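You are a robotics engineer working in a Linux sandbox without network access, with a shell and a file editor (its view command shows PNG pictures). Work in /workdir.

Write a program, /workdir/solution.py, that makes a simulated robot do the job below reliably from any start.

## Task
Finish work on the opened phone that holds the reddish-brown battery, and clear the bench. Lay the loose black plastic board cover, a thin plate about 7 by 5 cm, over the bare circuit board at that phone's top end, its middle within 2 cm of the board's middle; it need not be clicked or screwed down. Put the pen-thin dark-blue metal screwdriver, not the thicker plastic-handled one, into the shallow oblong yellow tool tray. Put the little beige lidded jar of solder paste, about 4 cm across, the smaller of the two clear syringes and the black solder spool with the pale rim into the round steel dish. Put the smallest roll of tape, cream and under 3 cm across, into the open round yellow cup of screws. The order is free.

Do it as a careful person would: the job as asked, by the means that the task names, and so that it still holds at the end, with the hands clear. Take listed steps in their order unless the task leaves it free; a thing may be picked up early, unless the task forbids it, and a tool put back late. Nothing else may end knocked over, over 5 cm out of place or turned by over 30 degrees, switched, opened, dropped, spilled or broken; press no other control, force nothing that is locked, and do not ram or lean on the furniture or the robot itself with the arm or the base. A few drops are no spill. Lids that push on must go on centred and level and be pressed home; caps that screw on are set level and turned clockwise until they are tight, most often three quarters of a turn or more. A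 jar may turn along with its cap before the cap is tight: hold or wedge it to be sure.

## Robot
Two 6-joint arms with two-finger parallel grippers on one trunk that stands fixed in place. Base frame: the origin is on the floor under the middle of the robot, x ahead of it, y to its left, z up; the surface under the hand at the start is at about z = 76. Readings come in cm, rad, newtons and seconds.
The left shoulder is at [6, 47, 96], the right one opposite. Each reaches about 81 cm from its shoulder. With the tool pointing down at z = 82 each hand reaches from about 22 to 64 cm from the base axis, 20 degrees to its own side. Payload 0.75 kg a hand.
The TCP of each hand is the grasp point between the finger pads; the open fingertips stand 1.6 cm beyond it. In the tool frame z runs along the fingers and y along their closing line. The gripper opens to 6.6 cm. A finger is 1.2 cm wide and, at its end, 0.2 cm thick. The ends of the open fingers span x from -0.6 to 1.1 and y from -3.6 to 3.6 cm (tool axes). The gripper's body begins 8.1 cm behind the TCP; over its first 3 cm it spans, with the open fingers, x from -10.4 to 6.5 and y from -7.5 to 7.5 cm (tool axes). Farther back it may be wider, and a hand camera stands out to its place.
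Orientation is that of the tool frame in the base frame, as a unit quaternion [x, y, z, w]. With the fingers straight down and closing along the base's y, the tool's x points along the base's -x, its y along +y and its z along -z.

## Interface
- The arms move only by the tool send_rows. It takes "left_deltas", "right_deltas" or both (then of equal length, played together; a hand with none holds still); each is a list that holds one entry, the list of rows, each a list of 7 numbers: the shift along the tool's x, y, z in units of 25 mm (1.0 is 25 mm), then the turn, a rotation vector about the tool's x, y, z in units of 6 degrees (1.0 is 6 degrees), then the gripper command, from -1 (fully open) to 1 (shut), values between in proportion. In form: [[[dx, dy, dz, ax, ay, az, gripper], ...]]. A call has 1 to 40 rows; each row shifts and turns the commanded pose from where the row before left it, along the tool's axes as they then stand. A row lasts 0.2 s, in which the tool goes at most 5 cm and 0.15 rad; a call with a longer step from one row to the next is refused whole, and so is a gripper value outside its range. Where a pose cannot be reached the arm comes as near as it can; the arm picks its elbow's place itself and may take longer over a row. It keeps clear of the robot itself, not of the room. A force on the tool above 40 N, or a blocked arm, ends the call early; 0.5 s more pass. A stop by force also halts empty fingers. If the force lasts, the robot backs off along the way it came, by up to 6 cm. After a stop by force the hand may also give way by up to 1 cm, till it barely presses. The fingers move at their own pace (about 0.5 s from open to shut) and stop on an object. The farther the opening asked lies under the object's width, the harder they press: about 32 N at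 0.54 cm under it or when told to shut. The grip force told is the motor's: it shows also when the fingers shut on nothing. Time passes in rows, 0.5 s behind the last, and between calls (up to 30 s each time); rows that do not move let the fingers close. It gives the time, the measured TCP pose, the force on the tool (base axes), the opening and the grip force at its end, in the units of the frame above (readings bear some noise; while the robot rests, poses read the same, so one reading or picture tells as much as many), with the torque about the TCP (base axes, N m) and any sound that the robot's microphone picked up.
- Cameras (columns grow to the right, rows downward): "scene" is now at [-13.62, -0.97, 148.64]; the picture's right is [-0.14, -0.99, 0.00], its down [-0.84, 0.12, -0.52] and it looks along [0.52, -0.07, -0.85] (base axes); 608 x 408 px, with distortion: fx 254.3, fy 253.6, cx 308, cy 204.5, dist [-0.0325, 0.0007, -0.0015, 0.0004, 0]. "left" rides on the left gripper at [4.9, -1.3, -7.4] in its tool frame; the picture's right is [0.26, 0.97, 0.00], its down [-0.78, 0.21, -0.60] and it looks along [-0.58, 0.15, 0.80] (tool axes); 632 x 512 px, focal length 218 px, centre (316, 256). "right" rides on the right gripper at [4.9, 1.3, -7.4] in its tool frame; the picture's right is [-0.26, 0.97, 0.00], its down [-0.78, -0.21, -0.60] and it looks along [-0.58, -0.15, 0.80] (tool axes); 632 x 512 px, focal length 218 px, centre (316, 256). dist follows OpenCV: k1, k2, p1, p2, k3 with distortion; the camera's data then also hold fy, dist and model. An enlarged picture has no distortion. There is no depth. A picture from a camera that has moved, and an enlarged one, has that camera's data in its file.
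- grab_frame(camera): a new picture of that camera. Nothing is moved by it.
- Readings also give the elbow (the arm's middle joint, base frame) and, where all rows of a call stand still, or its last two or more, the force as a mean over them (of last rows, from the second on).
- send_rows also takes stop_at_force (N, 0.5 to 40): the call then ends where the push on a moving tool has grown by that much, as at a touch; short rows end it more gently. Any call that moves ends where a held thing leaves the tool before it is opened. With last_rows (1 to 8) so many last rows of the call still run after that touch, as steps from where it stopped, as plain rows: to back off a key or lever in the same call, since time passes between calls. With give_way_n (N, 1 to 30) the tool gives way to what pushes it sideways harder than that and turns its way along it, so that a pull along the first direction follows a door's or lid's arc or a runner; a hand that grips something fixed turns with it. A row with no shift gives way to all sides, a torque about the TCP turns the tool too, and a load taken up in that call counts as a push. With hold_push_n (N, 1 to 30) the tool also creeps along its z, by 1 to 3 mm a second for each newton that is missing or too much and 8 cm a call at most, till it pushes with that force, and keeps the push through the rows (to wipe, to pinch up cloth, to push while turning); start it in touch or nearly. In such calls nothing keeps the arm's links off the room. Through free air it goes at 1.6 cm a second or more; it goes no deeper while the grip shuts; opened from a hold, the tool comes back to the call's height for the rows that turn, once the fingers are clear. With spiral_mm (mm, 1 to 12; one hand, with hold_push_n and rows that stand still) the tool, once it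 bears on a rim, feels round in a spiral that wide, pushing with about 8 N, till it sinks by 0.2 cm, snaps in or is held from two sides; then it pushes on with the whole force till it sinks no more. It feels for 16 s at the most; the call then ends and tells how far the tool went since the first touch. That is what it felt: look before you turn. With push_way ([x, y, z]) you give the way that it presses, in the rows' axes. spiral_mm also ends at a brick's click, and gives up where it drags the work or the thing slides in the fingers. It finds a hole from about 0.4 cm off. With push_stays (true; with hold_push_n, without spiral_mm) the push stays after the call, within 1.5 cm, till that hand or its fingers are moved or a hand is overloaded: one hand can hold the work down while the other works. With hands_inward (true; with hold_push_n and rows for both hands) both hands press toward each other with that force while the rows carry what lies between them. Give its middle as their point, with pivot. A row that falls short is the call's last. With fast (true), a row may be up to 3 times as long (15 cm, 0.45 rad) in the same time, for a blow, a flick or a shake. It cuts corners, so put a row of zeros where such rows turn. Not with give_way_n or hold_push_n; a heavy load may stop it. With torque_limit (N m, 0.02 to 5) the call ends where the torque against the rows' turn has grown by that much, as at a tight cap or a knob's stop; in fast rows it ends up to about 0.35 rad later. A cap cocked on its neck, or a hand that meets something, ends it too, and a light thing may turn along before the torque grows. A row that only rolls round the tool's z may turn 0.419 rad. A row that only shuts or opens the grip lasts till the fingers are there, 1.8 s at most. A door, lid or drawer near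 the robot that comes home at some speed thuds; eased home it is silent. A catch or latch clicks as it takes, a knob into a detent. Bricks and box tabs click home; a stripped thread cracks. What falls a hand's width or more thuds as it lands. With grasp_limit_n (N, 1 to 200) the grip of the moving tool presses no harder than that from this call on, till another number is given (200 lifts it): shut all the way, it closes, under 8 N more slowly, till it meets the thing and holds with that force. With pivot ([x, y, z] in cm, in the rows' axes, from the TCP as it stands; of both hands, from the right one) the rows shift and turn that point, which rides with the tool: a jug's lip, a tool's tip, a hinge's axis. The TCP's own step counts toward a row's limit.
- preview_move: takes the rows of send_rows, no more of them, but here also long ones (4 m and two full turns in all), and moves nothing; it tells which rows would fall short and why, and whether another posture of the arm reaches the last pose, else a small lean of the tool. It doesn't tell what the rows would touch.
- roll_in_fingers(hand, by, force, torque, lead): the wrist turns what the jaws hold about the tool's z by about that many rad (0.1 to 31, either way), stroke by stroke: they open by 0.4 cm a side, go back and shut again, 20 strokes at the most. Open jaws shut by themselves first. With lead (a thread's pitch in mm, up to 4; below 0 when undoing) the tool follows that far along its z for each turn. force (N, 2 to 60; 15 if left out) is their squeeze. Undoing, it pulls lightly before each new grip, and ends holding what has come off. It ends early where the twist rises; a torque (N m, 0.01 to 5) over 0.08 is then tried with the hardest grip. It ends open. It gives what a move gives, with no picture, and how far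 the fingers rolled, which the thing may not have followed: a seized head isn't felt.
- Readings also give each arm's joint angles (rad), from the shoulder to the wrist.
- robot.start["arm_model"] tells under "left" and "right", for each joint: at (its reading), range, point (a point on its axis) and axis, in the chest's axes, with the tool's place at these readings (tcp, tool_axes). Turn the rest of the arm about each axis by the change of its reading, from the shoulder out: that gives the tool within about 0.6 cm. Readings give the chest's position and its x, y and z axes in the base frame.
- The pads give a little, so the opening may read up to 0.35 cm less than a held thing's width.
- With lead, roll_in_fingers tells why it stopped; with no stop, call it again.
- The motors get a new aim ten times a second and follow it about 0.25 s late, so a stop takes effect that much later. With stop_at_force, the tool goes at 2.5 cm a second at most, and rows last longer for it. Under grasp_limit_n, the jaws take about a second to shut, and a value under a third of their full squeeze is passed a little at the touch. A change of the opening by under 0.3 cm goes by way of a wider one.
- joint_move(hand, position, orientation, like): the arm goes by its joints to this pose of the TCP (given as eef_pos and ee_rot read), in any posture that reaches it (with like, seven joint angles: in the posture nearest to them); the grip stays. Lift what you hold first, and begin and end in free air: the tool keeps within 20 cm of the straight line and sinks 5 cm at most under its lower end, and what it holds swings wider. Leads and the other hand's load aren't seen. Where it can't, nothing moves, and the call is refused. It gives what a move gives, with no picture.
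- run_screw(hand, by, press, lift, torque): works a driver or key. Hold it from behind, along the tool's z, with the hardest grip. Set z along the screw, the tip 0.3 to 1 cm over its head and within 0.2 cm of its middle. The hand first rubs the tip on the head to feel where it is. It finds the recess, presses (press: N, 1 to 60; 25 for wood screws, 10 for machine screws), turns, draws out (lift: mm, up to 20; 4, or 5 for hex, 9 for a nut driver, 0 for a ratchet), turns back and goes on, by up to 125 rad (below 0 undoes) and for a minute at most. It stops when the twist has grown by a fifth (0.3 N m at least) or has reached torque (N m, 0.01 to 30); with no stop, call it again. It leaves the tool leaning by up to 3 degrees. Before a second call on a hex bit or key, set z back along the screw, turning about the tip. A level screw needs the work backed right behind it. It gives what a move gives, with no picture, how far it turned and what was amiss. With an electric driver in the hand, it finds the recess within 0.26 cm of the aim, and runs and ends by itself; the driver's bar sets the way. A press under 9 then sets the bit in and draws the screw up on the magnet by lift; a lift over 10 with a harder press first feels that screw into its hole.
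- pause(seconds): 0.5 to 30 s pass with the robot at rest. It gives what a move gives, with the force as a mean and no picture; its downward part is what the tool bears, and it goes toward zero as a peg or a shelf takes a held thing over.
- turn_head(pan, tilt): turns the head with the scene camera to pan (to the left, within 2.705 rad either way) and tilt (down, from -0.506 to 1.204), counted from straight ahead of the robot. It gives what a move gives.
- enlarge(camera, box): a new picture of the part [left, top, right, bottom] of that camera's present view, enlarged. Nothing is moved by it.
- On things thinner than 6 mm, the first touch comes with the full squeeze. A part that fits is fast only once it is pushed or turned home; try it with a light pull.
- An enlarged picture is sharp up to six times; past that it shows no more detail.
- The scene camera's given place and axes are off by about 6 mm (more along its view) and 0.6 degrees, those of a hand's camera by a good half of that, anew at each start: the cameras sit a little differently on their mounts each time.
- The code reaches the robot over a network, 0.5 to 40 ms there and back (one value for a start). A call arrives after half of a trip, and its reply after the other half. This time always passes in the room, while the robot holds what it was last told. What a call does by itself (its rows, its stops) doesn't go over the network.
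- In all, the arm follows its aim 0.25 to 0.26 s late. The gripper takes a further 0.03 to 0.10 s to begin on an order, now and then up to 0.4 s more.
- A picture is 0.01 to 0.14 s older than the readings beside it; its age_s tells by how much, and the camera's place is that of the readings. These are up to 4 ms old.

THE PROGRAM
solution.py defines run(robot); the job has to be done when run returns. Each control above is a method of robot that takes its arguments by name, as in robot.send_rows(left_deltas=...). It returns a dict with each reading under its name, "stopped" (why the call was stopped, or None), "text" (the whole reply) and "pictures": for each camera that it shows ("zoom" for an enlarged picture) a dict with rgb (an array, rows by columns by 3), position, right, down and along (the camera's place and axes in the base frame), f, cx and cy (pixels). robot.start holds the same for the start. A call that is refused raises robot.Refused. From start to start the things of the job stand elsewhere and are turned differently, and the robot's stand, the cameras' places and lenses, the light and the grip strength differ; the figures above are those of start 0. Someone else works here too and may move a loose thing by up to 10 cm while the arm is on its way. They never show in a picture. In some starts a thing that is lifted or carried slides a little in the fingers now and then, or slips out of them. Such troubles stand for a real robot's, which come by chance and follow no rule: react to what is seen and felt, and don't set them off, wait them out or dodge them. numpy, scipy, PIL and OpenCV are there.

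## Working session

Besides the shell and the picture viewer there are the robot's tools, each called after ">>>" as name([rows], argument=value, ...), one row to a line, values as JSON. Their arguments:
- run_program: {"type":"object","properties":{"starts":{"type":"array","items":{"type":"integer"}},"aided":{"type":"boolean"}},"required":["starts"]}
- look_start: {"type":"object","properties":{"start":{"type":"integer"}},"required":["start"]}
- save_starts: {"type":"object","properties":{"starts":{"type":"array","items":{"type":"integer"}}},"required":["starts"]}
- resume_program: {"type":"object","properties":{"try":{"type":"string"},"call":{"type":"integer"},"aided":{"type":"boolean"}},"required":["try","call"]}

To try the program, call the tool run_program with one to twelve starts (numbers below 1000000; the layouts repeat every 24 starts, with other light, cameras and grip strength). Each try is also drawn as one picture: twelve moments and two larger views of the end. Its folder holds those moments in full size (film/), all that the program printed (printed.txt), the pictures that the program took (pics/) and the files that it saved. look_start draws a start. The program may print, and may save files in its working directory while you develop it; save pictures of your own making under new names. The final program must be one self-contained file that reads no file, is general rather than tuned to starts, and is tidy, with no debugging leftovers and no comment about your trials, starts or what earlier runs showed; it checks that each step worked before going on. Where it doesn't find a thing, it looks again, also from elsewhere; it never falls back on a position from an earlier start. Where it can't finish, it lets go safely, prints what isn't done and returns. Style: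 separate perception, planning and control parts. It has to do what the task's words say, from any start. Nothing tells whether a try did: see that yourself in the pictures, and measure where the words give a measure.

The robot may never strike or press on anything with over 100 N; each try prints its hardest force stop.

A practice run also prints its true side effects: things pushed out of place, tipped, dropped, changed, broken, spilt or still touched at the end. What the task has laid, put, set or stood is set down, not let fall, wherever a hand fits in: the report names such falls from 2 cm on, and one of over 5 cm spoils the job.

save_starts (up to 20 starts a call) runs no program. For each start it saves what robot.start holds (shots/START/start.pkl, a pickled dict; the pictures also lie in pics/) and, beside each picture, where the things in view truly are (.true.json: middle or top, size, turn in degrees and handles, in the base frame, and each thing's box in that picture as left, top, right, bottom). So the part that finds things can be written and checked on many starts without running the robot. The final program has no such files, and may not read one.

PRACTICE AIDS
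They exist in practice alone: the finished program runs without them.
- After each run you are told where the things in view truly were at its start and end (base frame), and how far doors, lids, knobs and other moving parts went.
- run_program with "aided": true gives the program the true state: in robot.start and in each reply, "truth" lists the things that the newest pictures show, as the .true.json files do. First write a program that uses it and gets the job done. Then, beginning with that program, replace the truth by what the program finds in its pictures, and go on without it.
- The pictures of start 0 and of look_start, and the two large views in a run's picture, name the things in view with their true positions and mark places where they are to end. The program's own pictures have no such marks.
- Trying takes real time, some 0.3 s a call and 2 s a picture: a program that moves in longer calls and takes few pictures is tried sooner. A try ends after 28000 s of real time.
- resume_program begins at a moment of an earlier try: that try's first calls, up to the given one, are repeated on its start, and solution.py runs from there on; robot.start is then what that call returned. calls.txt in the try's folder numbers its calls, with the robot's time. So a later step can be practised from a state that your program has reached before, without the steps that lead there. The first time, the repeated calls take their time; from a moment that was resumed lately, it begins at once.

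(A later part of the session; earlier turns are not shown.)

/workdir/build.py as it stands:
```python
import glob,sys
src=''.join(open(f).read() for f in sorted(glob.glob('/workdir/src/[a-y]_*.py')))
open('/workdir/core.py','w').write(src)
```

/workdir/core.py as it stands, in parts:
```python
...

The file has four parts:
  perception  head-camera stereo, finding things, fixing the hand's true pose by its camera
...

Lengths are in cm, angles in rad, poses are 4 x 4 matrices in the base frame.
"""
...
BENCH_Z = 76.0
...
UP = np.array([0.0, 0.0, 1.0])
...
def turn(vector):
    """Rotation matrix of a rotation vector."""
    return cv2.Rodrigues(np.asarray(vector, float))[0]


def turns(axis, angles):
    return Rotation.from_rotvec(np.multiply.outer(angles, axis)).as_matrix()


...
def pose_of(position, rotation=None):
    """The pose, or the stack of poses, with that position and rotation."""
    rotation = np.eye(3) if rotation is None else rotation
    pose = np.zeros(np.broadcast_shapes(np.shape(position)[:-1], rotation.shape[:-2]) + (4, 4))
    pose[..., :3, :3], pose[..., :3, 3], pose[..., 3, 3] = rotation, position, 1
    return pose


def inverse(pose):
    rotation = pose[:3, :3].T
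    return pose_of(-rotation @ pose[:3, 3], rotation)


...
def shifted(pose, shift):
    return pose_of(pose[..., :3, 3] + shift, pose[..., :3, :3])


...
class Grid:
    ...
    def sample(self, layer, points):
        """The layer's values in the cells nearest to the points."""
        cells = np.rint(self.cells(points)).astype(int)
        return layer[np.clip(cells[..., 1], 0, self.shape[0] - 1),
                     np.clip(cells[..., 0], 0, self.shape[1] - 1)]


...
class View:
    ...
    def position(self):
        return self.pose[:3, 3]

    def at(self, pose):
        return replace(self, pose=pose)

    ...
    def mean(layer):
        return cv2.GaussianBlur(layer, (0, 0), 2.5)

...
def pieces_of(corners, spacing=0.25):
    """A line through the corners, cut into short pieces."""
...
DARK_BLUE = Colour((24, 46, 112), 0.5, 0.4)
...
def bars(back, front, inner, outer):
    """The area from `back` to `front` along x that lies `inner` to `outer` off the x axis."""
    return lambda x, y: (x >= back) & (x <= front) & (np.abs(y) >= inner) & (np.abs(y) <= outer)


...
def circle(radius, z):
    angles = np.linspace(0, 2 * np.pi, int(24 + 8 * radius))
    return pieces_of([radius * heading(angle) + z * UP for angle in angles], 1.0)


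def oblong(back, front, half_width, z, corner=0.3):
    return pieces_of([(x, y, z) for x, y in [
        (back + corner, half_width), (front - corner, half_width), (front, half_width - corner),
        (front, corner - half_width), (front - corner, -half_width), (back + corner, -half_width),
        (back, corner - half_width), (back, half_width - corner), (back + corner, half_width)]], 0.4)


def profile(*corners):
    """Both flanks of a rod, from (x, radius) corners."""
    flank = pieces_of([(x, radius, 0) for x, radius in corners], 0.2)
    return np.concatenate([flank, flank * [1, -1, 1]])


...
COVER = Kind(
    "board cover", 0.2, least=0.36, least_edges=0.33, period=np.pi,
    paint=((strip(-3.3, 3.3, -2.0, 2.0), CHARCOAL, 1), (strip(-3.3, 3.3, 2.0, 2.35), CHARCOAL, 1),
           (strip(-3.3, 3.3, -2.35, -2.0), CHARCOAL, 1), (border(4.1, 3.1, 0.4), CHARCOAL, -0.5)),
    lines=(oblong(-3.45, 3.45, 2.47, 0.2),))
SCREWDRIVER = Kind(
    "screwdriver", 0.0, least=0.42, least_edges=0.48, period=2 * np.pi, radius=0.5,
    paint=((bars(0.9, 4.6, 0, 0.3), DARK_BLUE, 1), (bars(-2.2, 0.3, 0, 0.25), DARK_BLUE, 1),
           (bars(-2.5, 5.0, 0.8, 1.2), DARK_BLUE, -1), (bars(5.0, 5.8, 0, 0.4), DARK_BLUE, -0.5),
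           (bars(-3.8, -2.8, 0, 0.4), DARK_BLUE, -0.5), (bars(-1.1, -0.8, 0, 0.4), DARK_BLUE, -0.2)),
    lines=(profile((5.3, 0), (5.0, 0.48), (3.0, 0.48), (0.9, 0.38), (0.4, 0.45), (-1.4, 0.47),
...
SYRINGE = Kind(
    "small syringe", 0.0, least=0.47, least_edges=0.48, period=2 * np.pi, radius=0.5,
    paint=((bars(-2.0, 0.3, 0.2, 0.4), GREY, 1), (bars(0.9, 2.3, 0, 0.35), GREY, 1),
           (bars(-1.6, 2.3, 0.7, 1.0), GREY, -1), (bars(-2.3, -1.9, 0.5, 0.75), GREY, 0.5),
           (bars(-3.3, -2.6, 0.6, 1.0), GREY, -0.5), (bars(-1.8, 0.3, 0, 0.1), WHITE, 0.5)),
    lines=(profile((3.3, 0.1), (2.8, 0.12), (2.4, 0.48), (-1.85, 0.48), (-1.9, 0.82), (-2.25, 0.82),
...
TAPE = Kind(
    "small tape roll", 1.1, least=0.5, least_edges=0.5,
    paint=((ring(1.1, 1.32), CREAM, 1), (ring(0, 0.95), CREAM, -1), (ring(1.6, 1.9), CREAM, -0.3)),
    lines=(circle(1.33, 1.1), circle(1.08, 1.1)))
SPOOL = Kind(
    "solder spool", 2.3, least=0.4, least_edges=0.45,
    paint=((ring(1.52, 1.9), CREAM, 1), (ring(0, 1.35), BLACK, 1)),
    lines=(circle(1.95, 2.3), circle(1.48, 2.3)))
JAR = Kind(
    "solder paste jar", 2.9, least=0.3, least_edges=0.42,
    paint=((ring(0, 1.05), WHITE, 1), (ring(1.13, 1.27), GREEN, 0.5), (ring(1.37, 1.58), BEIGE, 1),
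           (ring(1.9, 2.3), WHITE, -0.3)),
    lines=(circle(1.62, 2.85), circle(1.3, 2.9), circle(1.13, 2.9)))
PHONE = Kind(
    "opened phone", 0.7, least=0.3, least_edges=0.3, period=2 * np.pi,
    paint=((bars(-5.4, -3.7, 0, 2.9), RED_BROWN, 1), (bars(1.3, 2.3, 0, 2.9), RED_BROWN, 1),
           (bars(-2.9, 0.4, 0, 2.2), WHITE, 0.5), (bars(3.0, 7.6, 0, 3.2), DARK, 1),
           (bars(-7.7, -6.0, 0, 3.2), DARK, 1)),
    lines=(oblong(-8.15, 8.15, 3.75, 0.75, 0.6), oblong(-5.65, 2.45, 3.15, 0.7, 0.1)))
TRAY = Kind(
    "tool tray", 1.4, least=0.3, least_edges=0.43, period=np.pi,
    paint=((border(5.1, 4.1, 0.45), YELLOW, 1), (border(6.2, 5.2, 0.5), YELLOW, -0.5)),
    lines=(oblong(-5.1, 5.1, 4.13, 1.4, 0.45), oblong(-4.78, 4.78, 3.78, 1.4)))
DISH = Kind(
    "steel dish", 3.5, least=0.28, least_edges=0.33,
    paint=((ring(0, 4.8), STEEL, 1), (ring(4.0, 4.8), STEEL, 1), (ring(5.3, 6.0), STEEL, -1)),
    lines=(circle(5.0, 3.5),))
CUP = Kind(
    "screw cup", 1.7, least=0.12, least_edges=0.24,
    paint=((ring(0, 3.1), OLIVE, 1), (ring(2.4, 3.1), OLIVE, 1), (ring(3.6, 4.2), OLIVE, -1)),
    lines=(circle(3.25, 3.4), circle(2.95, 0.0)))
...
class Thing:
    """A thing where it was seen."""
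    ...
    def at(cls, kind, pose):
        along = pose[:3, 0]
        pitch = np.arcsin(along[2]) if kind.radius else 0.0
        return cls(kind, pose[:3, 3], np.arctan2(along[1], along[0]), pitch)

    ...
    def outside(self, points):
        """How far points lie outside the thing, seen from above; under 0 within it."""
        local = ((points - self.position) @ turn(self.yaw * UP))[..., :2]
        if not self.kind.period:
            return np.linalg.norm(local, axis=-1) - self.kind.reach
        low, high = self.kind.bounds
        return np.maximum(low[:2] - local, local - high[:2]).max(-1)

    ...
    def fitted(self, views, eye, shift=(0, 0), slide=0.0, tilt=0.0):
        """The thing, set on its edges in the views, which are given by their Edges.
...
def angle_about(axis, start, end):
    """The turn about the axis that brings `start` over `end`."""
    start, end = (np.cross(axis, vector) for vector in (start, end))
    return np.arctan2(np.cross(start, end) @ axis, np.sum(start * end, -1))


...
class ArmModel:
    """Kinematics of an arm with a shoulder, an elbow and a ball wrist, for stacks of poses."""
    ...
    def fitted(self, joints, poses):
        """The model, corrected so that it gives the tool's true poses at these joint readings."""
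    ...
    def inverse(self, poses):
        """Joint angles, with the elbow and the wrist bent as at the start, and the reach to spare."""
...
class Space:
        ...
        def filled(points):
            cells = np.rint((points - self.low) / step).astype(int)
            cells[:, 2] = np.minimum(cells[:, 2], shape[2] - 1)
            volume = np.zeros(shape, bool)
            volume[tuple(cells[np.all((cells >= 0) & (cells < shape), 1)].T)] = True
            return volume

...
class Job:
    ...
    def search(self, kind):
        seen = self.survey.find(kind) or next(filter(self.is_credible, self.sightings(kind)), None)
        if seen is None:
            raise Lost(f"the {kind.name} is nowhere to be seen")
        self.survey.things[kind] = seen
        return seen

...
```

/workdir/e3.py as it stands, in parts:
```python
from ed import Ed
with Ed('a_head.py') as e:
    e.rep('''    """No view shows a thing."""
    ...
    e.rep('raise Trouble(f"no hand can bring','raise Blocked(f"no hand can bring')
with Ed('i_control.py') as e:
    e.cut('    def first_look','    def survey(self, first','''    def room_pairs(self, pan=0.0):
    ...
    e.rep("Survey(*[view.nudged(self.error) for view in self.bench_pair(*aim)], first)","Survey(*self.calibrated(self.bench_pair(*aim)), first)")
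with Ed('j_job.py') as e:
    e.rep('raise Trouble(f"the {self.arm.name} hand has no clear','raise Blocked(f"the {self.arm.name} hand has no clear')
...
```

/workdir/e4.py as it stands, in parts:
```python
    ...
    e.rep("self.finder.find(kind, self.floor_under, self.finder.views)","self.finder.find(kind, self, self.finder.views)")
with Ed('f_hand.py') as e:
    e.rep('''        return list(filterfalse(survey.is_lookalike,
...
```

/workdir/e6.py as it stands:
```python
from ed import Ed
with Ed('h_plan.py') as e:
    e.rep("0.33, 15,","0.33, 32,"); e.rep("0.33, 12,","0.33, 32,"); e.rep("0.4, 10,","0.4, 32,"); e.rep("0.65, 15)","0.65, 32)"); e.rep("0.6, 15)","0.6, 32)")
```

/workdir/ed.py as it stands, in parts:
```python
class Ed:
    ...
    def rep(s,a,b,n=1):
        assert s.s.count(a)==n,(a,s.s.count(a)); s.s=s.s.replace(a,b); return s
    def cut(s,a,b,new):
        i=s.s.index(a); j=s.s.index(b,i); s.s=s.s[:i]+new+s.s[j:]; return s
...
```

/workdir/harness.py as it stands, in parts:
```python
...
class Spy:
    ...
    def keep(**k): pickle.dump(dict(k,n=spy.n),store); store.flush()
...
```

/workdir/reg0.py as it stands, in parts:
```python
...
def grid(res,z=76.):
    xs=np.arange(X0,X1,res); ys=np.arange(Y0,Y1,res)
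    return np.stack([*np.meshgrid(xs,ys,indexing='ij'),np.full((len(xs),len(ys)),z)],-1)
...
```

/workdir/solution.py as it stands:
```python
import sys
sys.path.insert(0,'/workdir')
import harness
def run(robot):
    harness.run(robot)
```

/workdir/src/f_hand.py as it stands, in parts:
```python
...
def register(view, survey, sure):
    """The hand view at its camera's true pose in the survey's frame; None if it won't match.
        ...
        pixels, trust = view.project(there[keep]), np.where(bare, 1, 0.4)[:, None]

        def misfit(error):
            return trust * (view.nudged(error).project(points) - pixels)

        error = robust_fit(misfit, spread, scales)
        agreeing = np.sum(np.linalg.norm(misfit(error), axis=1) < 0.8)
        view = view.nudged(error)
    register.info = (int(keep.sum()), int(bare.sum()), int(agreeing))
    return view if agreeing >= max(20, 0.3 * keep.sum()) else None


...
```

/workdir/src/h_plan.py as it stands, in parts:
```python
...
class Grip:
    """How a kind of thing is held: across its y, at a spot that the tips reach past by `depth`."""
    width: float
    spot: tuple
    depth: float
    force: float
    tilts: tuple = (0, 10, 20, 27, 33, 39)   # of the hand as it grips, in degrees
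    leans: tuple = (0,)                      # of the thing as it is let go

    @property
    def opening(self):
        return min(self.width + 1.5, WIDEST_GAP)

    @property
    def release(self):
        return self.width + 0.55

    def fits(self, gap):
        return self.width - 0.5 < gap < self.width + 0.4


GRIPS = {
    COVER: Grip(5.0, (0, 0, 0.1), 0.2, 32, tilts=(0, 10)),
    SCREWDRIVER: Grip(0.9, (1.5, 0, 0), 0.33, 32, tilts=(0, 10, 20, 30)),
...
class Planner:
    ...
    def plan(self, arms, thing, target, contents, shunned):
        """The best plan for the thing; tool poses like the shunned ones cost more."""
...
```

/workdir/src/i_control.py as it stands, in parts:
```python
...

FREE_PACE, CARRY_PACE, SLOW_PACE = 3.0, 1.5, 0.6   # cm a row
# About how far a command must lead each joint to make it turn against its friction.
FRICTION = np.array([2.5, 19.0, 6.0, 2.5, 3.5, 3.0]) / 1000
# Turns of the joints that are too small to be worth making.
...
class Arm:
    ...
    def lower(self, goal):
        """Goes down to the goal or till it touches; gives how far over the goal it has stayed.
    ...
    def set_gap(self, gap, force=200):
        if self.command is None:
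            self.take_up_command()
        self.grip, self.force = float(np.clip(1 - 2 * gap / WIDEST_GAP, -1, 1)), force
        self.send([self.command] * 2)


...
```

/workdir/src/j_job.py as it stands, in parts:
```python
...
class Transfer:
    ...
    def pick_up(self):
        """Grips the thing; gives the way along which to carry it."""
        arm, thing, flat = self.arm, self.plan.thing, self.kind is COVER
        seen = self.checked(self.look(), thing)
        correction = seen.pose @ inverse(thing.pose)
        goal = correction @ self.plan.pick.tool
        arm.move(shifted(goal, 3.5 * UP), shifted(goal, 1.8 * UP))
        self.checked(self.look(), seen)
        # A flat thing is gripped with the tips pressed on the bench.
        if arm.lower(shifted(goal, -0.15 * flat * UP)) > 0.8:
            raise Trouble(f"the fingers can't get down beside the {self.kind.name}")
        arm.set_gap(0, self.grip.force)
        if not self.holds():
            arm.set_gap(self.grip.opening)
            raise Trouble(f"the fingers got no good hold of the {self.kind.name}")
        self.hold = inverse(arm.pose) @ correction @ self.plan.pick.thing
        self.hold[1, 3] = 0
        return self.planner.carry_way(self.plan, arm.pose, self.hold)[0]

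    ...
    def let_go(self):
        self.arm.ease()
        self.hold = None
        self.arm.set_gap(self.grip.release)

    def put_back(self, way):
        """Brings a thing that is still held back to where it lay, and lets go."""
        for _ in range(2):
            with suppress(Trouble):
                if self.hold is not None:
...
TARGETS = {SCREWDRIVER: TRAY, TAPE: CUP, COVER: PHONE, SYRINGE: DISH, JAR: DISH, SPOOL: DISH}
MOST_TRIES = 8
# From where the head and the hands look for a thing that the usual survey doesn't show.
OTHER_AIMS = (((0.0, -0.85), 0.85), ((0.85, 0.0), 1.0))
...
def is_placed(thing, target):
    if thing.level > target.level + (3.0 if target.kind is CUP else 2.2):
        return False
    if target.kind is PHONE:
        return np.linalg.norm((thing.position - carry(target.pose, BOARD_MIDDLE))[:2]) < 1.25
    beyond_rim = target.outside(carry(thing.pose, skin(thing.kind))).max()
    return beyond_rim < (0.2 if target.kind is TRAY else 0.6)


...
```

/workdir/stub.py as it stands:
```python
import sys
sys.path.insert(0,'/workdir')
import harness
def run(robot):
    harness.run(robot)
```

```bash
cd /workdir; grep -n "^\[\(7[5-9]\|8[0-9]\|9[0-9]\) " runs/019_start59/log.txt | cut -c1-210 | head -50; grep -n "ATTEMPT\|TROUBLE\|STOPPED\|FORCED\|TRIES" runs/019_start61/log.txt | cut -c1-200
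```

```text
46:[77 122] SURVEY 2 gain [0.51 0.52 0.51] 1.2s
47:[77 122]   found steel dish [28.83 -7.45 76.  ] yaw 0.0 pitch 0.0 sc 0.72 [0.72]
48:[77 122]   found screw cup [41.25 23.52 76.  ] yaw 0.0 pitch 0.0 sc 0.24 [0.24, 0.16]
49:[77 122]   found opened phone [38.85 10.66 76.  ] yaw 325.1 pitch 0.0 sc 0.52 [0.52, 0.35]
50:[77 122]   found screwdriver [41.78 -9.08 77.27] yaw 22.1 pitch -1.1 sc 0.48 [0.48, 0.37, 0.39, 0.36, 0.31]
51:[77 122]   found tool tray [41.76 -8.62 76.  ] yaw 0.0 pitch 0.0 sc 0.56 [0.56]
52:[77 122]   found small tape roll [36.34  0.11 76.  ] yaw 0.0 pitch 0.0 sc 0.81 [0.81, 0.2, 0.16, 0.16, 0.36]
53:[77 122]   found board cover [30.    3.93 76.  ] yaw 90.4 pitch 0.0 sc 0.56 [0.56]
54:[77 122]   found small syringe [50.03  0.23 77.46] yaw 2.1 pitch 18.3 sc 0.65 [0.65, 0.29, 0.15, 0.18, 0.43]
55:[77 122]   found solder paste jar [26.6  11.93 76.  ] yaw 0.0 pitch 0.0 sc 0.63 [0.63]
56:[77 122]   found solder spool [54.98  0.32 76.  ] yaw 0.0 pitch 0.0 sc 0.79 [0.79]
57:[77 122] ATTEMPT small tape roll 1
58:[77 122] PLAN small tape roll left costs 0.28 2.64 pick [36.15  0.19 78.03] tilt 27.0->-24 xh 156.0 put [41.33 23.55 80.2 ] tilt 39.0->48 xh -132.0 [0.5  0.5  2.25] 11.4s
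59:[78 153]   grip left (4.16,) -> 4.21 0.1 [  2.88  26.11 104.44] tilt 1.1->-98 xh 82.6 F [-2.6, -2.0, 2.7]
60:[79 158]   move left [36.15  0.19 83.03] tilt 27.0->-23 xh 156.0 off [-0.16 -0.04 -0.09] [-0.   0.  -0.1] F [-0.5, -0.1, 5.7] gap 4.21
61:[80 158]   look left  (376, 246, 291) jump 0.30 2.8 res 0.00 0.0 at [35.76  0.02 83.08] tilt 26.5->-29 xh 157.0 0.6s
62:[80 158]   confirm small tape roll [36.36  0.11 76.  ] yaw 0.0 pitch 0.0 sc 0.84 | from small tape roll [36.34  0.11 76.  ] yaw 0.0 pitch 0.0 sc 0.81 [(80, [36.4, 0.2, 76.5], -88.0, 0)] 0.0s
63:[81 161]   move left [36.16  0.19 79.83] tilt 27.0->-24 xh 156.0 off [0.19 0.05 0.46] [-0.2 -0.1  0.1] F [-2.9, 7.3, 7.9] gap 4.15
64:[82 161]   look left  (218, 175, 149) jump 0.01 0.1 res 0.00 0.0 at [36.34  0.24 80.3 ] tilt 27.1->-24 xh 156.2 0.4s
65:[82 161]   confirm small tape roll [36.36  0.11 76.  ] yaw 0.0 pitch 0.0 sc 0.82 | from small tape roll [36.36  0.11 76.  ] yaw 0.0 pitch 0.0 sc 0.84 [(82, [36.4, 0.2, 76.5], -88.0, 0)] 0.0s
66:[83 163]   move left [36.16  0.19 78.83] tilt 27.0->-23 xh 156.0 off [ 0.15  0.16 -0.1 ] [0.1 0.  0.5] F [1.2, 1.4, 6.2] gap 4.21
67:[85 166]   grip left (0, 10) -> 2.61 10.6 [36.14  0.29 78.16] tilt 26.9->-23 xh 156.1 F [2.3, -4.6, 5.8]
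68:[86 167]   move left [36.14  0.29 79.49] tilt 26.9->-23 xh 156.1 off [-0.07  0.05 -0.45] [0.4 0.4 0. ] F [-1.2, 2.3, -9.2] gap 2.61
69:[87 171]   move left [38.71 11.88 83.49] tilt 33.0->15 xh -169.2 off [ 0.09  0.05 -0.16] [ 0.2  0.4 -0.1] F [8.5, -13.5, -8.2] gap 2.61
70:[87 171] FORCED SLIP small tape roll 19 36 [39.25 12.13 81.21]
71:[88 172]   grip left (4.16,) -> 4.12 0.0 [38.81 11.97 83.35] tilt 32.7->15 xh -168.9 F [8.6, -15.0, -6.9]
72:[89 174]   move left [39.03 13.33 83.63] tilt 33.8->19 xh -164.7 off [ 0.    0.03 -0.08] [-0.1  0.1 -0. ] F [3.1, -6.8, -7.3] gap 4.12
73:[90 176]   grip left (0, 10) -> 0.0 16.4 [39.08 13.44 83.58] tilt 33.9->20 xh -164.3 F [7.2, -14.1, -5.8]
74:[92 178]   grip left (3.21,) -> 3.19 0.0 [39.1  13.41 83.63] tilt 33.8->19 xh -164.0 F [-3.1, 6.3, 1.3]
75:[93 180]   move left [39.1  13.41 88.63] tilt 33.8->19 xh -164.0 off [ 0.02 -0.03  0.07] [ 0.2  0.1 -0.2] F [0.8, 1.2, -9.5] gap 3.19
76:[94 180]   look left  (606, 339, 373) jump 0.14 0.4 res 0.02 0.1 at [39.04 13.49 88.75] tilt 33.6->20 xh -164.3 0.7s
77:[94 180] TROUBLE in run : forced slip
78:[94 180] TROUBLE in attempt : forced slip
79:[95 186]   move left [  3.  26. 104.] tilt 0.0->82 xh 82.6 off [ 0.3  -0.04  0.32] [-0.7 -0.1  0.3] F [0.1, -12.5, 3.1] gap 3.19
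23:[46 49] ATTEMPT screwdriver 1
36:[57 100] FORCED SLIP screwdriver 21 30 [41.06 -5.84 79.16]
43:[64 110] TROUBLE in run : forced slip
44:[64 110] TROUBLE in attempt : forced slip
57:[77 120] ATTEMPT small tape roll 1
70:[88 168] FORCED SLIP small tape roll 11 31 [37.93  7.11 78.66]
77:[95 179] TROUBLE in run : forced slip
78:[95 179] TROUBLE in attempt : forced slip
91:[108 189] ATTEMPT small tape roll 2
123:[140 258] ATTEMPT board cover 1
137:[151 299] FORCED SLIP board cover 17 20 [40.75  7.2  79.14]
144:[158 310] TROUBLE in run : forced slip
145:[158 310] TROUBLE in attempt : forced slip
158:[171 321] ATTEMPT board cover 2
190:[202 381] ATTEMPT small syringe 1
203:[213 428] FORCED SLIP small syringe 19 30 [35.55 -6.31 81.7 ]
210:[220 440] TROUBLE in run : forced slip
211:[220 440] TROUBLE in attempt : forced slip
```

```bash
cd /workdir; sed -n 91,124p runs/019_start61/log.txt | cut -c1-210; grep -h "grip.*(3.21" -A3 runs/02[1-9]*/log.txt | grep "grip" | cut -c1-160 | head -40
```

```text
[108 189] ATTEMPT small tape roll 2
[108 189] PLAN small tape roll left costs 0.22 4.48 pick [38.25  6.45 78.33] tilt 15.0->84 xh 84.0 put [40.71 23.21 79.7 ] tilt 39.0->48 xh 48.0 [0.5  0.5  2.25] 12.3s
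[109 220]   grip left (4.16,) -> 4.21 0.1 [  2.96  26.3  104.26] tilt 0.9->-94 xh 82.1 F [0.2, -6.0, 2.1]
[110 225]   move left [38.25  6.45 83.33] tilt 15.0->84 xh 84.0 off [0.19 0.09 0.28] [ 0.  -0.1 -0.3] F [2.2, -2.8, 5.3] gap 4.21
[111 225]   look left  (488, 264, 363) jump 0.14 0.6 res 0.04 0.1 at [38.51  6.66 83.67] tilt 15.4->82 xh 84.0 0.6s
[111 225]   confirm small tape roll [38.01  6.95 76.46] yaw 0.0 pitch 0.0 sc 0.83 | from small tape roll [38.32  7.09 76.46] yaw 0.0 pitch 0.0 sc 0.70 [(111, [38.1, 7.0, 77.4], -72.0, 6)] 0.0s
[112 228]   move left [37.94  6.31 80.13] tilt 15.0->84 xh 84.0 off [-0.19 -0.14 -0.14] [ 0.1  0.  -0.3] F [3.8, -3.3, 5.0] gap 4.21
[113 228]   look left  (438, 225, 304) jump 0.03 0.0 res 0.02 0.0 at [37.75  6.2  80.  ] tilt 15.1->83 xh 83.7 0.4s
[113 228]   confirm small tape roll [38.04  6.96 76.46] yaw 0.0 pitch 0.0 sc 0.70 | from small tape roll [38.01  6.95 76.46] yaw 0.0 pitch 0.0 sc 0.83 [(113, [38.1, 7.0, 77.4], -72.0, 6)] 0.0s
[114 230]   move left [37.94  6.31 79.13] tilt 15.0->84 xh 84.0 off [-0.17 -0.11  0.09] [-0.1 -0.  -0. ] F [3.3, -4.6, 3.9] gap 4.21
[117 234]   grip left (0, 10) -> 2.62 9.4 [37.83  6.32 78.07] tilt 15.1->83 xh 84.3 F [-8.4, 11.4, 3.3]
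[118 235]   move left [37.83  6.32 79.4 ] tilt 15.1->83 xh 84.3 off [-0.03  0.1  -0.48] [0.7 0.4 0.4] F [-1.0, 0.7, -8.8] gap 2.62
[119 239]   move left [40.78 23.28 83.76] tilt 39.1->47 xh 48.3 off [-0.08  0.12 -0.28] [0.2 0.3 0.2] F [8.3, -12.8, -7.0] gap 2.62
[120 239]   look left  (430, 297, 257) jump 0.18 0.2 res 0.02 0.1 at [40.87 23.37 83.54] tilt 39.2->48 xh 48.4 0.8s
[120 239]   inhand true [0.47 0.05 0.83] expected [0.34 0.   1.19] -103.0 29
[120 239]   confirm screw cup [41.08 23.81 76.  ] yaw 0.0 pitch 0.0 sc 0.45 | from screw cup [41.11 23.7  76.  ] yaw 0.0 pitch 0.0 sc 0.27 [(120, [41.2, 23.7, 77.7], -90.0, 0)] 0.0s
[121 242]   move left [40.78 23.28 80.36] tilt 39.1->47 xh 48.3 off [ 0.03  0.11 -0.08] [0.1 0.3 0.1] F [1.4, -0.7, 5.0] gap 2.62
[125 246]   grip left (3.21,) -> 2.95 0.0 [40.81 23.36 79.66] tilt 39.3->47 xh 48.1 F [2.3, -1.7, -1.0]
[126 248]   move left [40.81 23.36 84.66] tilt 39.3->47 xh 48.1 off [-0.01 -0.01 -0.2 ] [0.1 0.2 0.3] F [0.5, 1.6, -9.5] gap 2.96
[127 248]   look left  (394, 258, 253) jump 0.02 0.0 res 0.02 0.0 at [40.8  23.37 84.45] tilt 39.2->48 xh 48.2 0.7s
[128 254]   move left [  3.  26. 104.] tilt 0.0->81 xh 82.6 off [ 0.05 -0.01  0.22] [-1.  -0.1  0.2] F [0.5, -10.2, 5.5] gap 2.97
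[140 258] SURVEY 4 gain [0.78 0.78 0.78] 0.9s
[140 258]   found steel dish [27.22 -8.3  76.  ] yaw 0.0 pitch 0.0 sc 0.74 [0.74]
[140 258]   found screw cup NONE [0.09, 0.08]
[140 258]   found opened phone [38.6  10.87 76.  ] yaw 324.5 pitch 0.0 sc 0.57 [0.57, 0.34]
[140 258]   found screwdriver [41.41 -7.55 77.35] yaw 8.2 pitch -1.1 sc 0.53 [0.53, 0.38]
[140 258]   found tool tray [41.67 -8.49 76.  ] yaw -0.3 pitch 0.0 sc 0.56 [0.56]
[140 258]   found small tape roll NONE [0.32, 0.25, 0.2, 0.2, 0.18]
[140 258]   found board cover [29.89  4.1  76.  ] yaw 90.4 pitch 0.0 sc 0.58 [0.58, 0.15]
[140 258]   found small syringe [49.94  0.4  77.46] yaw 2.1 pitch 18.3 sc 0.67 [0.67, 0.32, 0.15, 0.44, 0.28]
[140 258]   found solder paste jar [26.45 12.09 76.  ] yaw 0.0 pitch 0.0 sc 0.65 [0.65]
[140 258]   found solder spool [54.87  0.48 76.  ] yaw 0.0 pitch 0.0 sc 0.83 [0.83]
[140 258] ATTEMPT board cover 1
[140 258] PLAN board cover left costs 0.47 0.75 pick [29.89  3.52 77.37] tilt 10.0->90 xh 90.4 put [42.13  7.03 78.57] tilt 10.0->54 xh 54.5 [ 3.86 -3.37  1.2 ] 1.1s
[97 172]   grip left (3.21,) -> 3.24 0.1 [41.11 23.47 80.25] tilt 38.6->49 xh -132.2 F [-2.3, 3.2, -0.6]
[96 169]   grip left (3.21,) -> 3.23 0.1 [40.53 22.96 80.62] tilt 45.4->35 xh -143.7 F [-1.1, -0.3, -1.0]
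[96 170]   grip left (3.21,) -> 3.22 0.1 [40.85 18.26 80.62] tilt 56.5->34 xh -144.6 F [-0.6, 1.5, -0.7]
[95 167]   grip left (3.21,) -> 3.23 0.0 [41.06 23.52 80.1 ] tilt 38.8->49 xh -132.4 F [-3.7, 4.7, -0.6]
[96 169]   grip left (3.21,) -> 3.23 0.1 [41.24 23.47 80.26] tilt 39.0->47 xh -131.7 F [-2.7, 4.9, -0.5]
[96 165]   grip right (3.21,) -> 3.2 0.0 [41.18 13.81 80.33] tilt 39.3->48 xh -132.2 F [0.5, 1.9, -1.6]
[95 157]   grip left (3.21,) -> 3.2 0.1 [40.53 22.84 80.78] tilt 45.0->34 xh -143.3 F [1.1, -1.9, -0.7]
[95 157]   grip left (3.21,) -> 3.17 0.0 [41.08 23.51 79.93] tilt 39.2->48 xh -132.7 F [-2.1, 0.1, -0.4]
[99 161]   grip left (3.21,) -> 3.21 0.2 [41.17 23.77 80.18] tilt 39.3->47 xh -131.4 F [0.5, -2.8, -1.5]
[96 156]   grip right (3.21,) -> 3.19 0.1 [41.17 13.35 79.84] tilt 38.5->47 xh -132.1 F [4.1, 8.9, 0.4]
[95 169]   grip right (3.21,) -> 3.14 0.0 [41.   13.44 79.92] tilt 39.0->47 xh -131.7 F [2.8, 6.8, 0.2]
[98 173]   grip left (3.21,) -> 3.17 0.0 [41.16 23.29 80.18] tilt 38.9->46 xh -132.1 F [-1.2, -0.1, -2.5]
[95 162]   grip left (3.21,) -> 3.14 0.0 [41.15 23.4  80.11] tilt 38.9->48 xh -131.7 F [-2.5, 2.2, -0.3]
[95 164]   grip left (3.21,) -> 3.15 0.2 [41.49 23.45 80.34] tilt 38.9->47 xh -131.6 F [0.9, -2.0, -0.4]
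[97 168]   grip left (3.21,) -> 3.15 0.1 [41.03 23.48 80.35] tilt 39.1->47 xh -131.8 F [0.7, 1.5, 0.0]
[96 168]   grip right (3.21,) -> 3.17 0.0 [41.25 13.57 80.26] tilt 38.9->47 xh -132.8 F [2.2, 3.2, 0.6]
```

```bash
cd /workdir; python3 - <<'E'
import glob,re,collections,numpy as np
D=collections.defaultdict(list)
for f in sorted(glob.glob('runs/01[5-9]_*/log.txt')+glob.glob('runs/02*/log.txt')):
    L=open(f).read().splitlines()
    for i,l in enumerate(L):
        m=re.search(r'grip (\w+) \(([\d.]+),\) -> ([\d.]+)',l)
        if m:
            nxt=[x for x in L[i+1:i+3] if ' move ' in x]
            g2=float(nxt[0].split('gap')[-1]) if nxt else np.nan
            D[round(float(m[2]),2)].append((round(float(m[3])-float(m[2]),2),round(g2-float(m[2]),2),f[5:8]+f[14:16]))
for k,v in sorted(D.items()):
    d=np.array([x[0] for x in v]); print(k,len(v),'mean %.3f sd %.3f'%(d.mean(),d.std()),[x for x in sorted(v)[:8]])
E
```

```text
1.45 43 mean 0.011 sd 0.031 [(-0.05, -0.05, '02551'), (-0.04, -0.04, '01547'), (-0.04, -0.04, '02371'), (-0.03, -0.03, '01543'), (-0.03, -0.03, '02554'), (-0.02, -0.02, '01542'), (-0.02, -0.02, '01855'), (-0.02, -0.02, '02373')]
1.5 41 mean 0.007 sd 0.028 [(-0.05, -0.05, '02551'), (-0.05, -0.05, '02599'), (-0.05, 0.0, '02063'), (-0.03, -0.03, '02399'), (-0.02, -0.02, '01975'), (-0.02, -0.02, '02584'), (-0.02, 0.01, '02371'), (-0.02, 0.01, '02372')]
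2.2 106 mean -0.002 sd 0.014 [(-0.03, -0.03, '01850'), (-0.03, -0.03, '01852'), (-0.03, -0.03, '02064'), (-0.03, -0.03, '02399'), (-0.03, -0.03, '02599'), (-0.02, -0.02, '01540'), (-0.02, -0.02, '01541'), (-0.02, -0.02, '01544')]
2.4 55 mean -0.008 sd 0.023 [(-0.06, -0.06, '01962'), (-0.05, -0.05, '01544'), (-0.04, -0.04, '01543'), (-0.04, -0.04, '01959'), (-0.03, -0.03, '01547'), (-0.03, -0.03, '01547'), (-0.03, -0.03, '01849'), (-0.03, -0.03, '01854')]
2.45 52 mean -0.014 sd 0.031 [(-0.08, -0.08, '02067'), (-0.07, -0.07, '01960'), (-0.06, -0.06, '01959'), (-0.06, -0.06, '02064'), (-0.05, -0.05, '01852'), (-0.05, -0.05, '01852'), (-0.05, -0.05, '02063'), (-0.05, -0.05, '02599')]
3.21 47 mean -0.009 sd 0.050 [(-0.26, -0.25, '01961'), (-0.13, 0.03, '01960'), (-0.07, -0.07, '02551'), (-0.07, -0.07, '02572'), (-0.06, -0.06, '02584'), (-0.06, -0.06, '02587'), (-0.04, -0.04, '02554'), (-0.04, -0.04, '02599')]
3.95 37 mean -0.025 sd 0.033 [(-0.1, -0.1, '01854'), (-0.06, -0.06, '01851'), (-0.06, -0.06, '01855'), (-0.05, -0.05, '01542'), (-0.05, -0.05, '01849'), (-0.05, -0.05, '01852'), (-0.05, -0.05, '02064'), (-0.05, -0.05, '02065')]
4.16 55 mean 0.018 sd 0.036 [(-0.06, -0.06, '01961'), (-0.05, -0.05, '01849'), (-0.05, -0.05, '01960'), (-0.04, -0.04, '01851'), (-0.04, -0.04, '01956'), (-0.04, -0.04, '01958'), (-0.04, -0.04, '01959'), (-0.04, -0.04, '02399')]
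4.6 145 mean 0.004 sd 0.021 [(-0.05, nan, '02067'), (-0.05, -0.05, '02372'), (-0.04, nan, '01541'), (-0.04, nan, '02064'), (-0.04, -0.04, '02065'), (-0.04, nan, '02268'), (-0.04, nan, '02372'), (-0.04, nan, '02572')]
4.9 43 mean 0.010 sd 0.025 [(-0.04, -0.04, '01851'), (-0.04, -0.04, '01855'), (-0.04, -0.04, '02551'), (-0.02, -0.02, '01544'), (-0.02, -0.02, '02065'), (-0.02, -0.02, '02066'), (-0.02, -0.02, '02373'), (-0.02, -0.02, '02599')]
5.55 112 mean -0.005 sd 0.033 [(-0.08, -0.08, '01958'), (-0.06, -0.06, '01855'), (-0.06, -0.06, '01962'), (-0.05, -0.05, '01544'), (-0.05, -0.05, '02063'), (-0.05, -0.05, '02064'), (-0.05, -0.05, '02064'), (-0.05, -0.05, '02469')]
6.5 65 mean 0.003 sd 0.029 [(-0.06, -0.06, '01850'), (-0.06, -0.06, '01855'), (-0.05, -0.05, '02551'), (-0.05, -0.05, '02584'), (-0.05, -0.04, '02551'), (-0.03, -0.03, '01541'), (-0.03, -0.03, '01547'), (-0.03, -0.03, '01848')]
6.6 106 mean 0.002 sd 0.013 [(-0.03, nan, '01854'), (-0.03, nan, '01961'), (-0.03, nan, '02154'), (-0.03, nan, '02554'), (-0.02, nan, '01547'), (-0.02, nan, '01848'), (-0.02, nan, '01957'), (-0.02, nan, '02257')]
```

```bash
cd /workdir; cat ed.py; python3 - <<'E'
import glob,re,collections,numpy as np
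D=collections.defaultdict(list)
for f in sorted(glob.glob('runs/02[0-9]*/log.txt')):
    dish=None
    for l in open(f):
        m=re.search(r'found1? (.*?) \[\s*([-\d.]+)\s+([-\d.]+)\s+([-\d.]+)\s*\] yaw (\S+) pitch (\S+)',l)
        if not m: continue
        p=np.array(m.groups()[1:4],float)
        if m[1]=='steel dish': dish=p
        elif m[1] in('solder paste jar','solder spool','small syringe') and dish is not None and np.linalg.norm((p-dish)[:2])<5: D[m[1]].append((round(p[2]-76,1),f[5:8]+f[14:16]))
        elif m[1]=='screwdriver' and p[1]<-4 and p[2]>76.8: D[m[1]].append((round(p[2]-76,1),f[5:8]+f[14:16]))
        elif m[1]=='small tape roll' and p[1]>9: D[m[1]].append((round(p[2]-76,1),f[5:8]+f[14:16]))
        elif m[1]=='board cover' and p[0]>38: D[m[1]].append((round(p[2]-76,1),f[5:8]+f[14:16]))
for k,v in D.items(): print(k,len(v),np.percentile([x[0] for x in v],[0,50,90]),[(float(a),b) for a,b in sorted(set(v))[-5:]])
E
```

```text
class Ed:
    def __init__(s,p): s.p='/workdir/src/'+p if '/' not in p else p; s.s=open(s.p).read()
    def rep(s,a,b,n=1):
        assert s.s.count(a)==n,(a,s.s.count(a)); s.s=s.s.replace(a,b); return s
    def cut(s,a,b,new):
        i=s.s.index(a); j=s.s.index(b,i); s.s=s.s[:i]+new+s.s[j:]; return s
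    def __enter__(s): return s
    def __exit__(s,t,*a):
        if t is None: open(s.p,'w').write(s.s)
solder spool 21 [0.2 0.2 2.6] [(0.2, '02587'), (0.4, '02554'), (0.4, '02599'), (2.6, '02064'), (3.2, '02064')]
solder paste jar 36 [0.2 0.3 0.6] [(0.6, '02065'), (0.6, '02373'), (0.7, '02554'), (0.7, '02587'), (0.8, '02065')]
board cover 60 [0.2  0.8  1.21] [(1.3, '02371'), (1.4, '02551'), (1.7, '02369'), (1.9, '02369'), (3.5, '02370')]
screwdriver 90 [1.2 1.3 1.3] [(1.3, '02469'), (1.3, '02481'), (1.3, '02551'), (1.3, '02572'), (1.3, '02584')]
small tape roll 74 [0.5 0.5 0.5] [(0.5, '02572'), (0.5, '02584'), (0.5, '02587'), (0.5, '02599'), (0.7, '02572')]
small syringe 1 [0.7 0.7 0.7] [(0.7, '02369')]
```

```bash
cd /workdir; rm -rf src_old1 src_old2; cp -r src src_old4; python3 - <<'E'
from ed import Ed
with Ed('j_job.py') as e:
    e.rep('''MOST_TRIES = 8
''','''# How high over its target's underside the middle of a thing may end.
HIGHEST = {PHONE: 2.3, TRAY: 2.7, DISH: 3.0, CUP: 3.5}
MOST_TRIES = 8
''')
    e.rep('''    if thing.level > target.level + (3.0 if target.kind is CUP else 2.2):
''','''    if (thing.position + thing.middle)[2] / 2 > target.level + HIGHEST[target.kind]:
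''')
    e.rep('''        arm, thing, flat = self.arm, self.plan.thing, self.kind is COVER
''','''        arm, thing = self.arm, self.plan.thing
''')
    e.rep('''        # A flat thing is gripped with the tips pressed on the bench.
        if arm.lower(shifted(goal, -0.15 * flat * UP)) > 0.8:
''','''        if self.kind is COVER:   # so thin that the tips must press on what it lies on
            goal = shifted(goal, -(0.15 if thing.level < BENCH_Z + 0.3 else 0.3) * UP)
        if arm.lower(goal) > 0.8:
''')
    e.rep('arm.set_gap(0, self.grip.force)','arm.set_gap(0, GRIP_FORCE)',2)
    e.rep('''        self.arm.set_gap(self.grip.release)

''','''        self.arm.set_gap(self.grip.release)
        # Fingers that have opened against a vessel's wall would take it along.
        if self.plan.target.kind is CUP or self.arm.gap < self.grip.release - 0.12:
            self.arm.set_gap(max(self.arm.gap - 0.35, self.grip.width + 0.1))

''')
with Ed('i_control.py') as e:
    e.rep('''FREE_PACE, CARRY_PACE, SLOW_PACE = 3.0, 1.5, 0.6   # cm a row
''','''FREE_PACE, CARRY_PACE, SLOW_PACE = 3.0, 1.5, 0.6   # cm a row
GRIP_FORCE = 32
''')
with Ed('h_plan.py') as e:
    e.rep("    force: float\n","")
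    e.rep(", 32, tilts",", tilts",4)
    e.rep(", 32),","),",2)
with Ed('f_hand.py') as e:
    e.rep("    register.info = (int(keep.sum()), int(bare.sum()), int(agreeing))\n","")
E
python3 build.py; awk 'length>100{print FILENAME":"FNR": "$0}' src/*.py
```

```text
src/b_views.py:122:         seen &= warp[2, 0] * np.arange(columns) + warp[2, 1] * np.arange(rows)[:, None] > -warp[2, 2]
src/d_kinds.py:47:         (back, corner - half_width), (back, half_width - corner), (back + corner, half_width)]], 0.4)
src/d_kinds.py:95:            (bars(-3.8, -2.8, 0, 0.4), DARK_BLUE, -0.5), (bars(-1.1, -0.8, 0, 0.4), DARK_BLUE, -0.2)),
src/e_find.py:146:         tilted = thing.fitted(first, eye, (0.7, 0.14) if thing.kind.radius else (0.3, 0.3), tilt=0.56)
src/g_model.py:51:         self.tool = Rotation.from_matrix(chest[:3, :3] @ np.transpose(model["tool_axes"])).as_matrix()
src/g_model.py:86:         """Joint angles, with the elbow and the wrist bent as at the start, and the reach to spare."""
src/g_model.py:101:         roll = angle_about(axes[5], axes[4], turns(axes[4], -bend) @ turns(axes[3], -twist) @ rest @ axes[4])
src/g_model.py:111:         """Centres and radii of balls that cover the arm, whose elbow sits in a wide, cranked fork."""
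src/g_model.py:126:     """Distances to obstacles within a box: to points that hang, and to those that stand on its floor."""
src/g_model.py:139:         taken = np.logical_or.accumulate(filled(standing)[..., ::-1], 2)[..., ::-1] | filled(hanging)
src/h_plan.py:56:             yield pose_of(grip.spot - pads, rotation), (tilt / np.radians(1.5 * max(grip.tilts))) ** 2
src/h_plan.py:80:         lines = np.concatenate([circle(radius - 0.1 - (0.3 + 0.05 * radius) * (1 - part), part * height)
src/h_plan.py:91:     return grid.sample(cv2.dilate(tops, cv2.getStructuringElement(cv2.MORPH_ELLIPSE, (9, 9))), spots)
src/h_plan.py:258:         left = [np.minimum(free, Thing.at(kind, pose).outside(floor)).max() for pose in places.poses]
```

```bash
cd /workdir; python3 - <<'E'
from ed import Ed
with Ed('j_job.py') as e:
    e.rep("(0.15 if thing.level < BENCH_Z + 0.3 else 0.3)","(0.15 if thing.position[2] < BENCH_Z + 0.3 else 0.3)")
with Ed('b_views.py') as e:
    e.rep("""        seen &= warp[2, 0] * np.arange(columns) + warp[2, 1] * np.arange(rows)[:, None] > -warp[2, 2]
        return cv2.warpPerspective(rgb, warp, (columns, rows), flags=flags), seen
""","""        depth = warp[2, 0] * np.arange(columns) + warp[2, 1] * np.arange(rows)[:, None] + warp[2, 2]
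        return cv2.warpPerspective(rgb, warp, (columns, rows), flags=flags), seen & (depth > 0)
""")
with Ed('d_kinds.py') as e:
    e.cut("    return pieces_of([(x, y, z) for x, y in [","\n\ndef profile",'''    half = [(back, half_width - corner), (back + corner, half_width),
            (front - corner, half_width), (front, half_width - corner)]
    corners = half[1:] + [(x, -y) for x, y in half[::-1]] + half[:2]
    return pieces_of([(x, y, z) for x, y in corners], 0.4)
''')
    e.rep("""           (bars(-3.8, -2.8, 0, 0.4), DARK_BLUE, -0.5), (bars(-1.1, -0.8, 0, 0.4), DARK_BLUE, -0.2)),
""","""           (bars(-3.8, -2.8, 0, 0.4), DARK_BLUE, -0.5),
           (bars(-1.1, -0.8, 0, 0.4), DARK_BLUE, -0.2)),
""")
with Ed('e_find.py') as e:
    e.rep("""        tilted = thing.fitted(first, eye, (0.7, 0.14) if thing.kind.radius else (0.3, 0.3), tilt=0.56)
""","""        shift = (0.7, 0.14) if thing.kind.radius else (0.3, 0.3)
        tilted = thing.fitted(first, eye, shift, tilt=0.56)
""")
with Ed('g_model.py') as e:
    e.rep("""        self.tool = Rotation.from_matrix(chest[:3, :3] @ np.transpose(model["tool_axes"])).as_matrix()
""","""        tool_axes = chest[:3, :3] @ np.transpose(model["tool_axes"])
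        self.tool = Rotation.from_matrix(tool_axes).as_matrix()
""")
    e.rep("Joint angles, with the elbow and the wrist bent as at the start, and the reach to spare.","Joint angles, with elbow and wrist bent as at the start, and the reach to spare.")
    e.rep("""        roll = angle_about(axes[5], axes[4], turns(axes[4], -bend) @ turns(axes[3], -twist) @ rest @ axes[4])
""","""        rest = turns(axes[4], -bend) @ turns(axes[3], -twist) @ rest
        roll = angle_about(axes[5], axes[4], rest @ axes[4])
""")
    e.rep("Centres and radii of balls that cover the arm, whose elbow sits in a wide, cranked fork.","Centres and radii of balls that cover the arm, whose elbow sits in a cranked fork.")
    e.rep("Distances to obstacles within a box: to points that hang, and to those that stand on its floor.","Distances within a box, to points that stand on its floor and to points that hang.")
    e.rep("""        taken = np.logical_or.accumulate(filled(standing)[..., ::-1], 2)[..., ::-1] | filled(hanging)
""","""        columns = np.logical_or.accumulate(filled(standing)[..., ::-1], 2)[..., ::-1]
        taken = columns | filled(hanging)
""")
with Ed('h_plan.py') as e:
    e.rep("""            yield pose_of(grip.spot - pads, rotation), (tilt / np.radians(1.5 * max(grip.tilts))) ** 2
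""","""            cost = (tilt / np.radians(1.5 * max(grip.tilts))) ** 2
            yield pose_of(grip.spot - pads, rotation), cost
""")
    e.rep("""        lines = np.concatenate([circle(radius - 0.1 - (0.3 + 0.05 * radius) * (1 - part), part * height)
                                for part in np.linspace(0.25, 1, 4)] + [circle(radius, height)])
""","""        taper = 0.3 + 0.05 * radius
        lines = np.concatenate([circle(radius - 0.1 - taper * (1 - part), part * height)
                                for part in np.linspace(0.25, 1, 4)] + [circle(radius, height)])
""")
    e.rep("""    return grid.sample(cv2.dilate(tops, cv2.getStructuringElement(cv2.MORPH_ELLIPSE, (9, 9))), spots)
""","""    disc = cv2.getStructuringElement(cv2.MORPH_ELLIPSE, (9, 9))
    return grid.sample(cv2.dilate(tops, disc), spots)
""")
    e.rep("""        left = [np.minimum(free, Thing.at(kind, pose).outside(floor)).max() for pose in places.poses]
""","""        left = [np.minimum(free, Thing.at(kind, pose).outside(floor)).max()
                for pose in places.poses]
""")
with Ed('a_head.py') as e:
    e.cut('The file has four parts:','Lengths are in cm','''After some geometry, the file has four parts:
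  perception  head-camera stereo, finding things, fixing a hand's true pose by its camera
  planning    arm kinematics, clearance, choice of hand, grasp, resting place and way
  control     friction-compensated arm moves, the cameras, picking up and setting down
  the job     six transfers, each checked in a new survey and repeated where it failed

''')
E
cp core.py v/core_before.py; python3 build.py; awk 'length>100{print FILENAME":"FNR": "$0}' src/*.py; python3 - <<'E'
import importlib.util,numpy as np,sys
def load(p,n):
    s=importlib.util.spec_from_file_location(n,p); m=importlib.util.module_from_spec(s); sys.modules[n]=m; s.loader.exec_module(m); return m
A=load('v/core_before.py','a'); B=load('core.py','b')
for k in 'COVER SCREWDRIVER SYRINGE TAPE SPOOL JAR PHONE TRAY DISH CUP'.split():
    a,b=getattr(A,k).outline,getattr(B,k).outline; print(k,a.shape==b.shape and np.allclose(a,b))
import pickle
S=pickle.load(open('runs/025_start87/start.pkl','rb'))
ch=A.pose_of(S['chest position'],np.transpose(S['chest axes']))
ma,mb=A.ArmModel(S['arm_model']['left'],ch),B.ArmModel(S['arm_model']['left'],ch)
P=A.pose_of((40,5,85),A.turn([.2,.3,1.])@A.DOWN); print(ma.inverse(P)[0]-mb.inverse(P)[0])
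E
# unused names
python3 - <<'E'
import ast,re
src=open('/workdir/core.py').read(); t=ast.parse(src)
names=set()
for n in ast.walk(t):
    if isinstance(n,(ast.FunctionDef,ast.ClassDef)): names.add(n.name)
    if isinstance(n,ast.Name) and isinstance(n.ctx,ast.Store): names.add(n.id)
    if isinstance(n,ast.Attribute) and isinstance(n.ctx,ast.Store): names.add(n.attr)
    if isinstance(n,ast.alias): names.add(n.asname or n.name)
    if isinstance(n,ast.arg): names.add(n.arg)
print([n for n in sorted(names) if len(re.findall(r'\b'+re.escape(n)+r'\b',src))<2])
for f in ast.walk(t):
    if isinstance(f,ast.FunctionDef):
        st={n.id for n in ast.walk(f) if isinstance(n,ast.Name) and isinstance(n.ctx,ast.Store)}|{a.arg for a in f.args.args}
        ld={n.id for n in ast.walk(f) if isinstance(n,ast.Name) and isinstance(n.ctx,ast.Load)}
        if st-ld-{'_','self'}: print(f.name,st-ld-{'_','self'})
E
```

```text
COVER True
SCREWDRIVER True
SYRINGE True
TAPE True
SPOOL True
JAR True
PHONE True
TRAY True
DISH True
CUP True
[0. 0. 0. 0. 0. 0.]
['KDTree']
```

```bash
cd /workdir; sed -i '/^from scipy.spatial import KDTree$/d' src/a_head.py; python3 build.py; python3 -c "import core"; echo "cover tape" > only.txt; echo "1 8" > slip.txt; cp stub.py solution.py
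```

```text
(no output)
```

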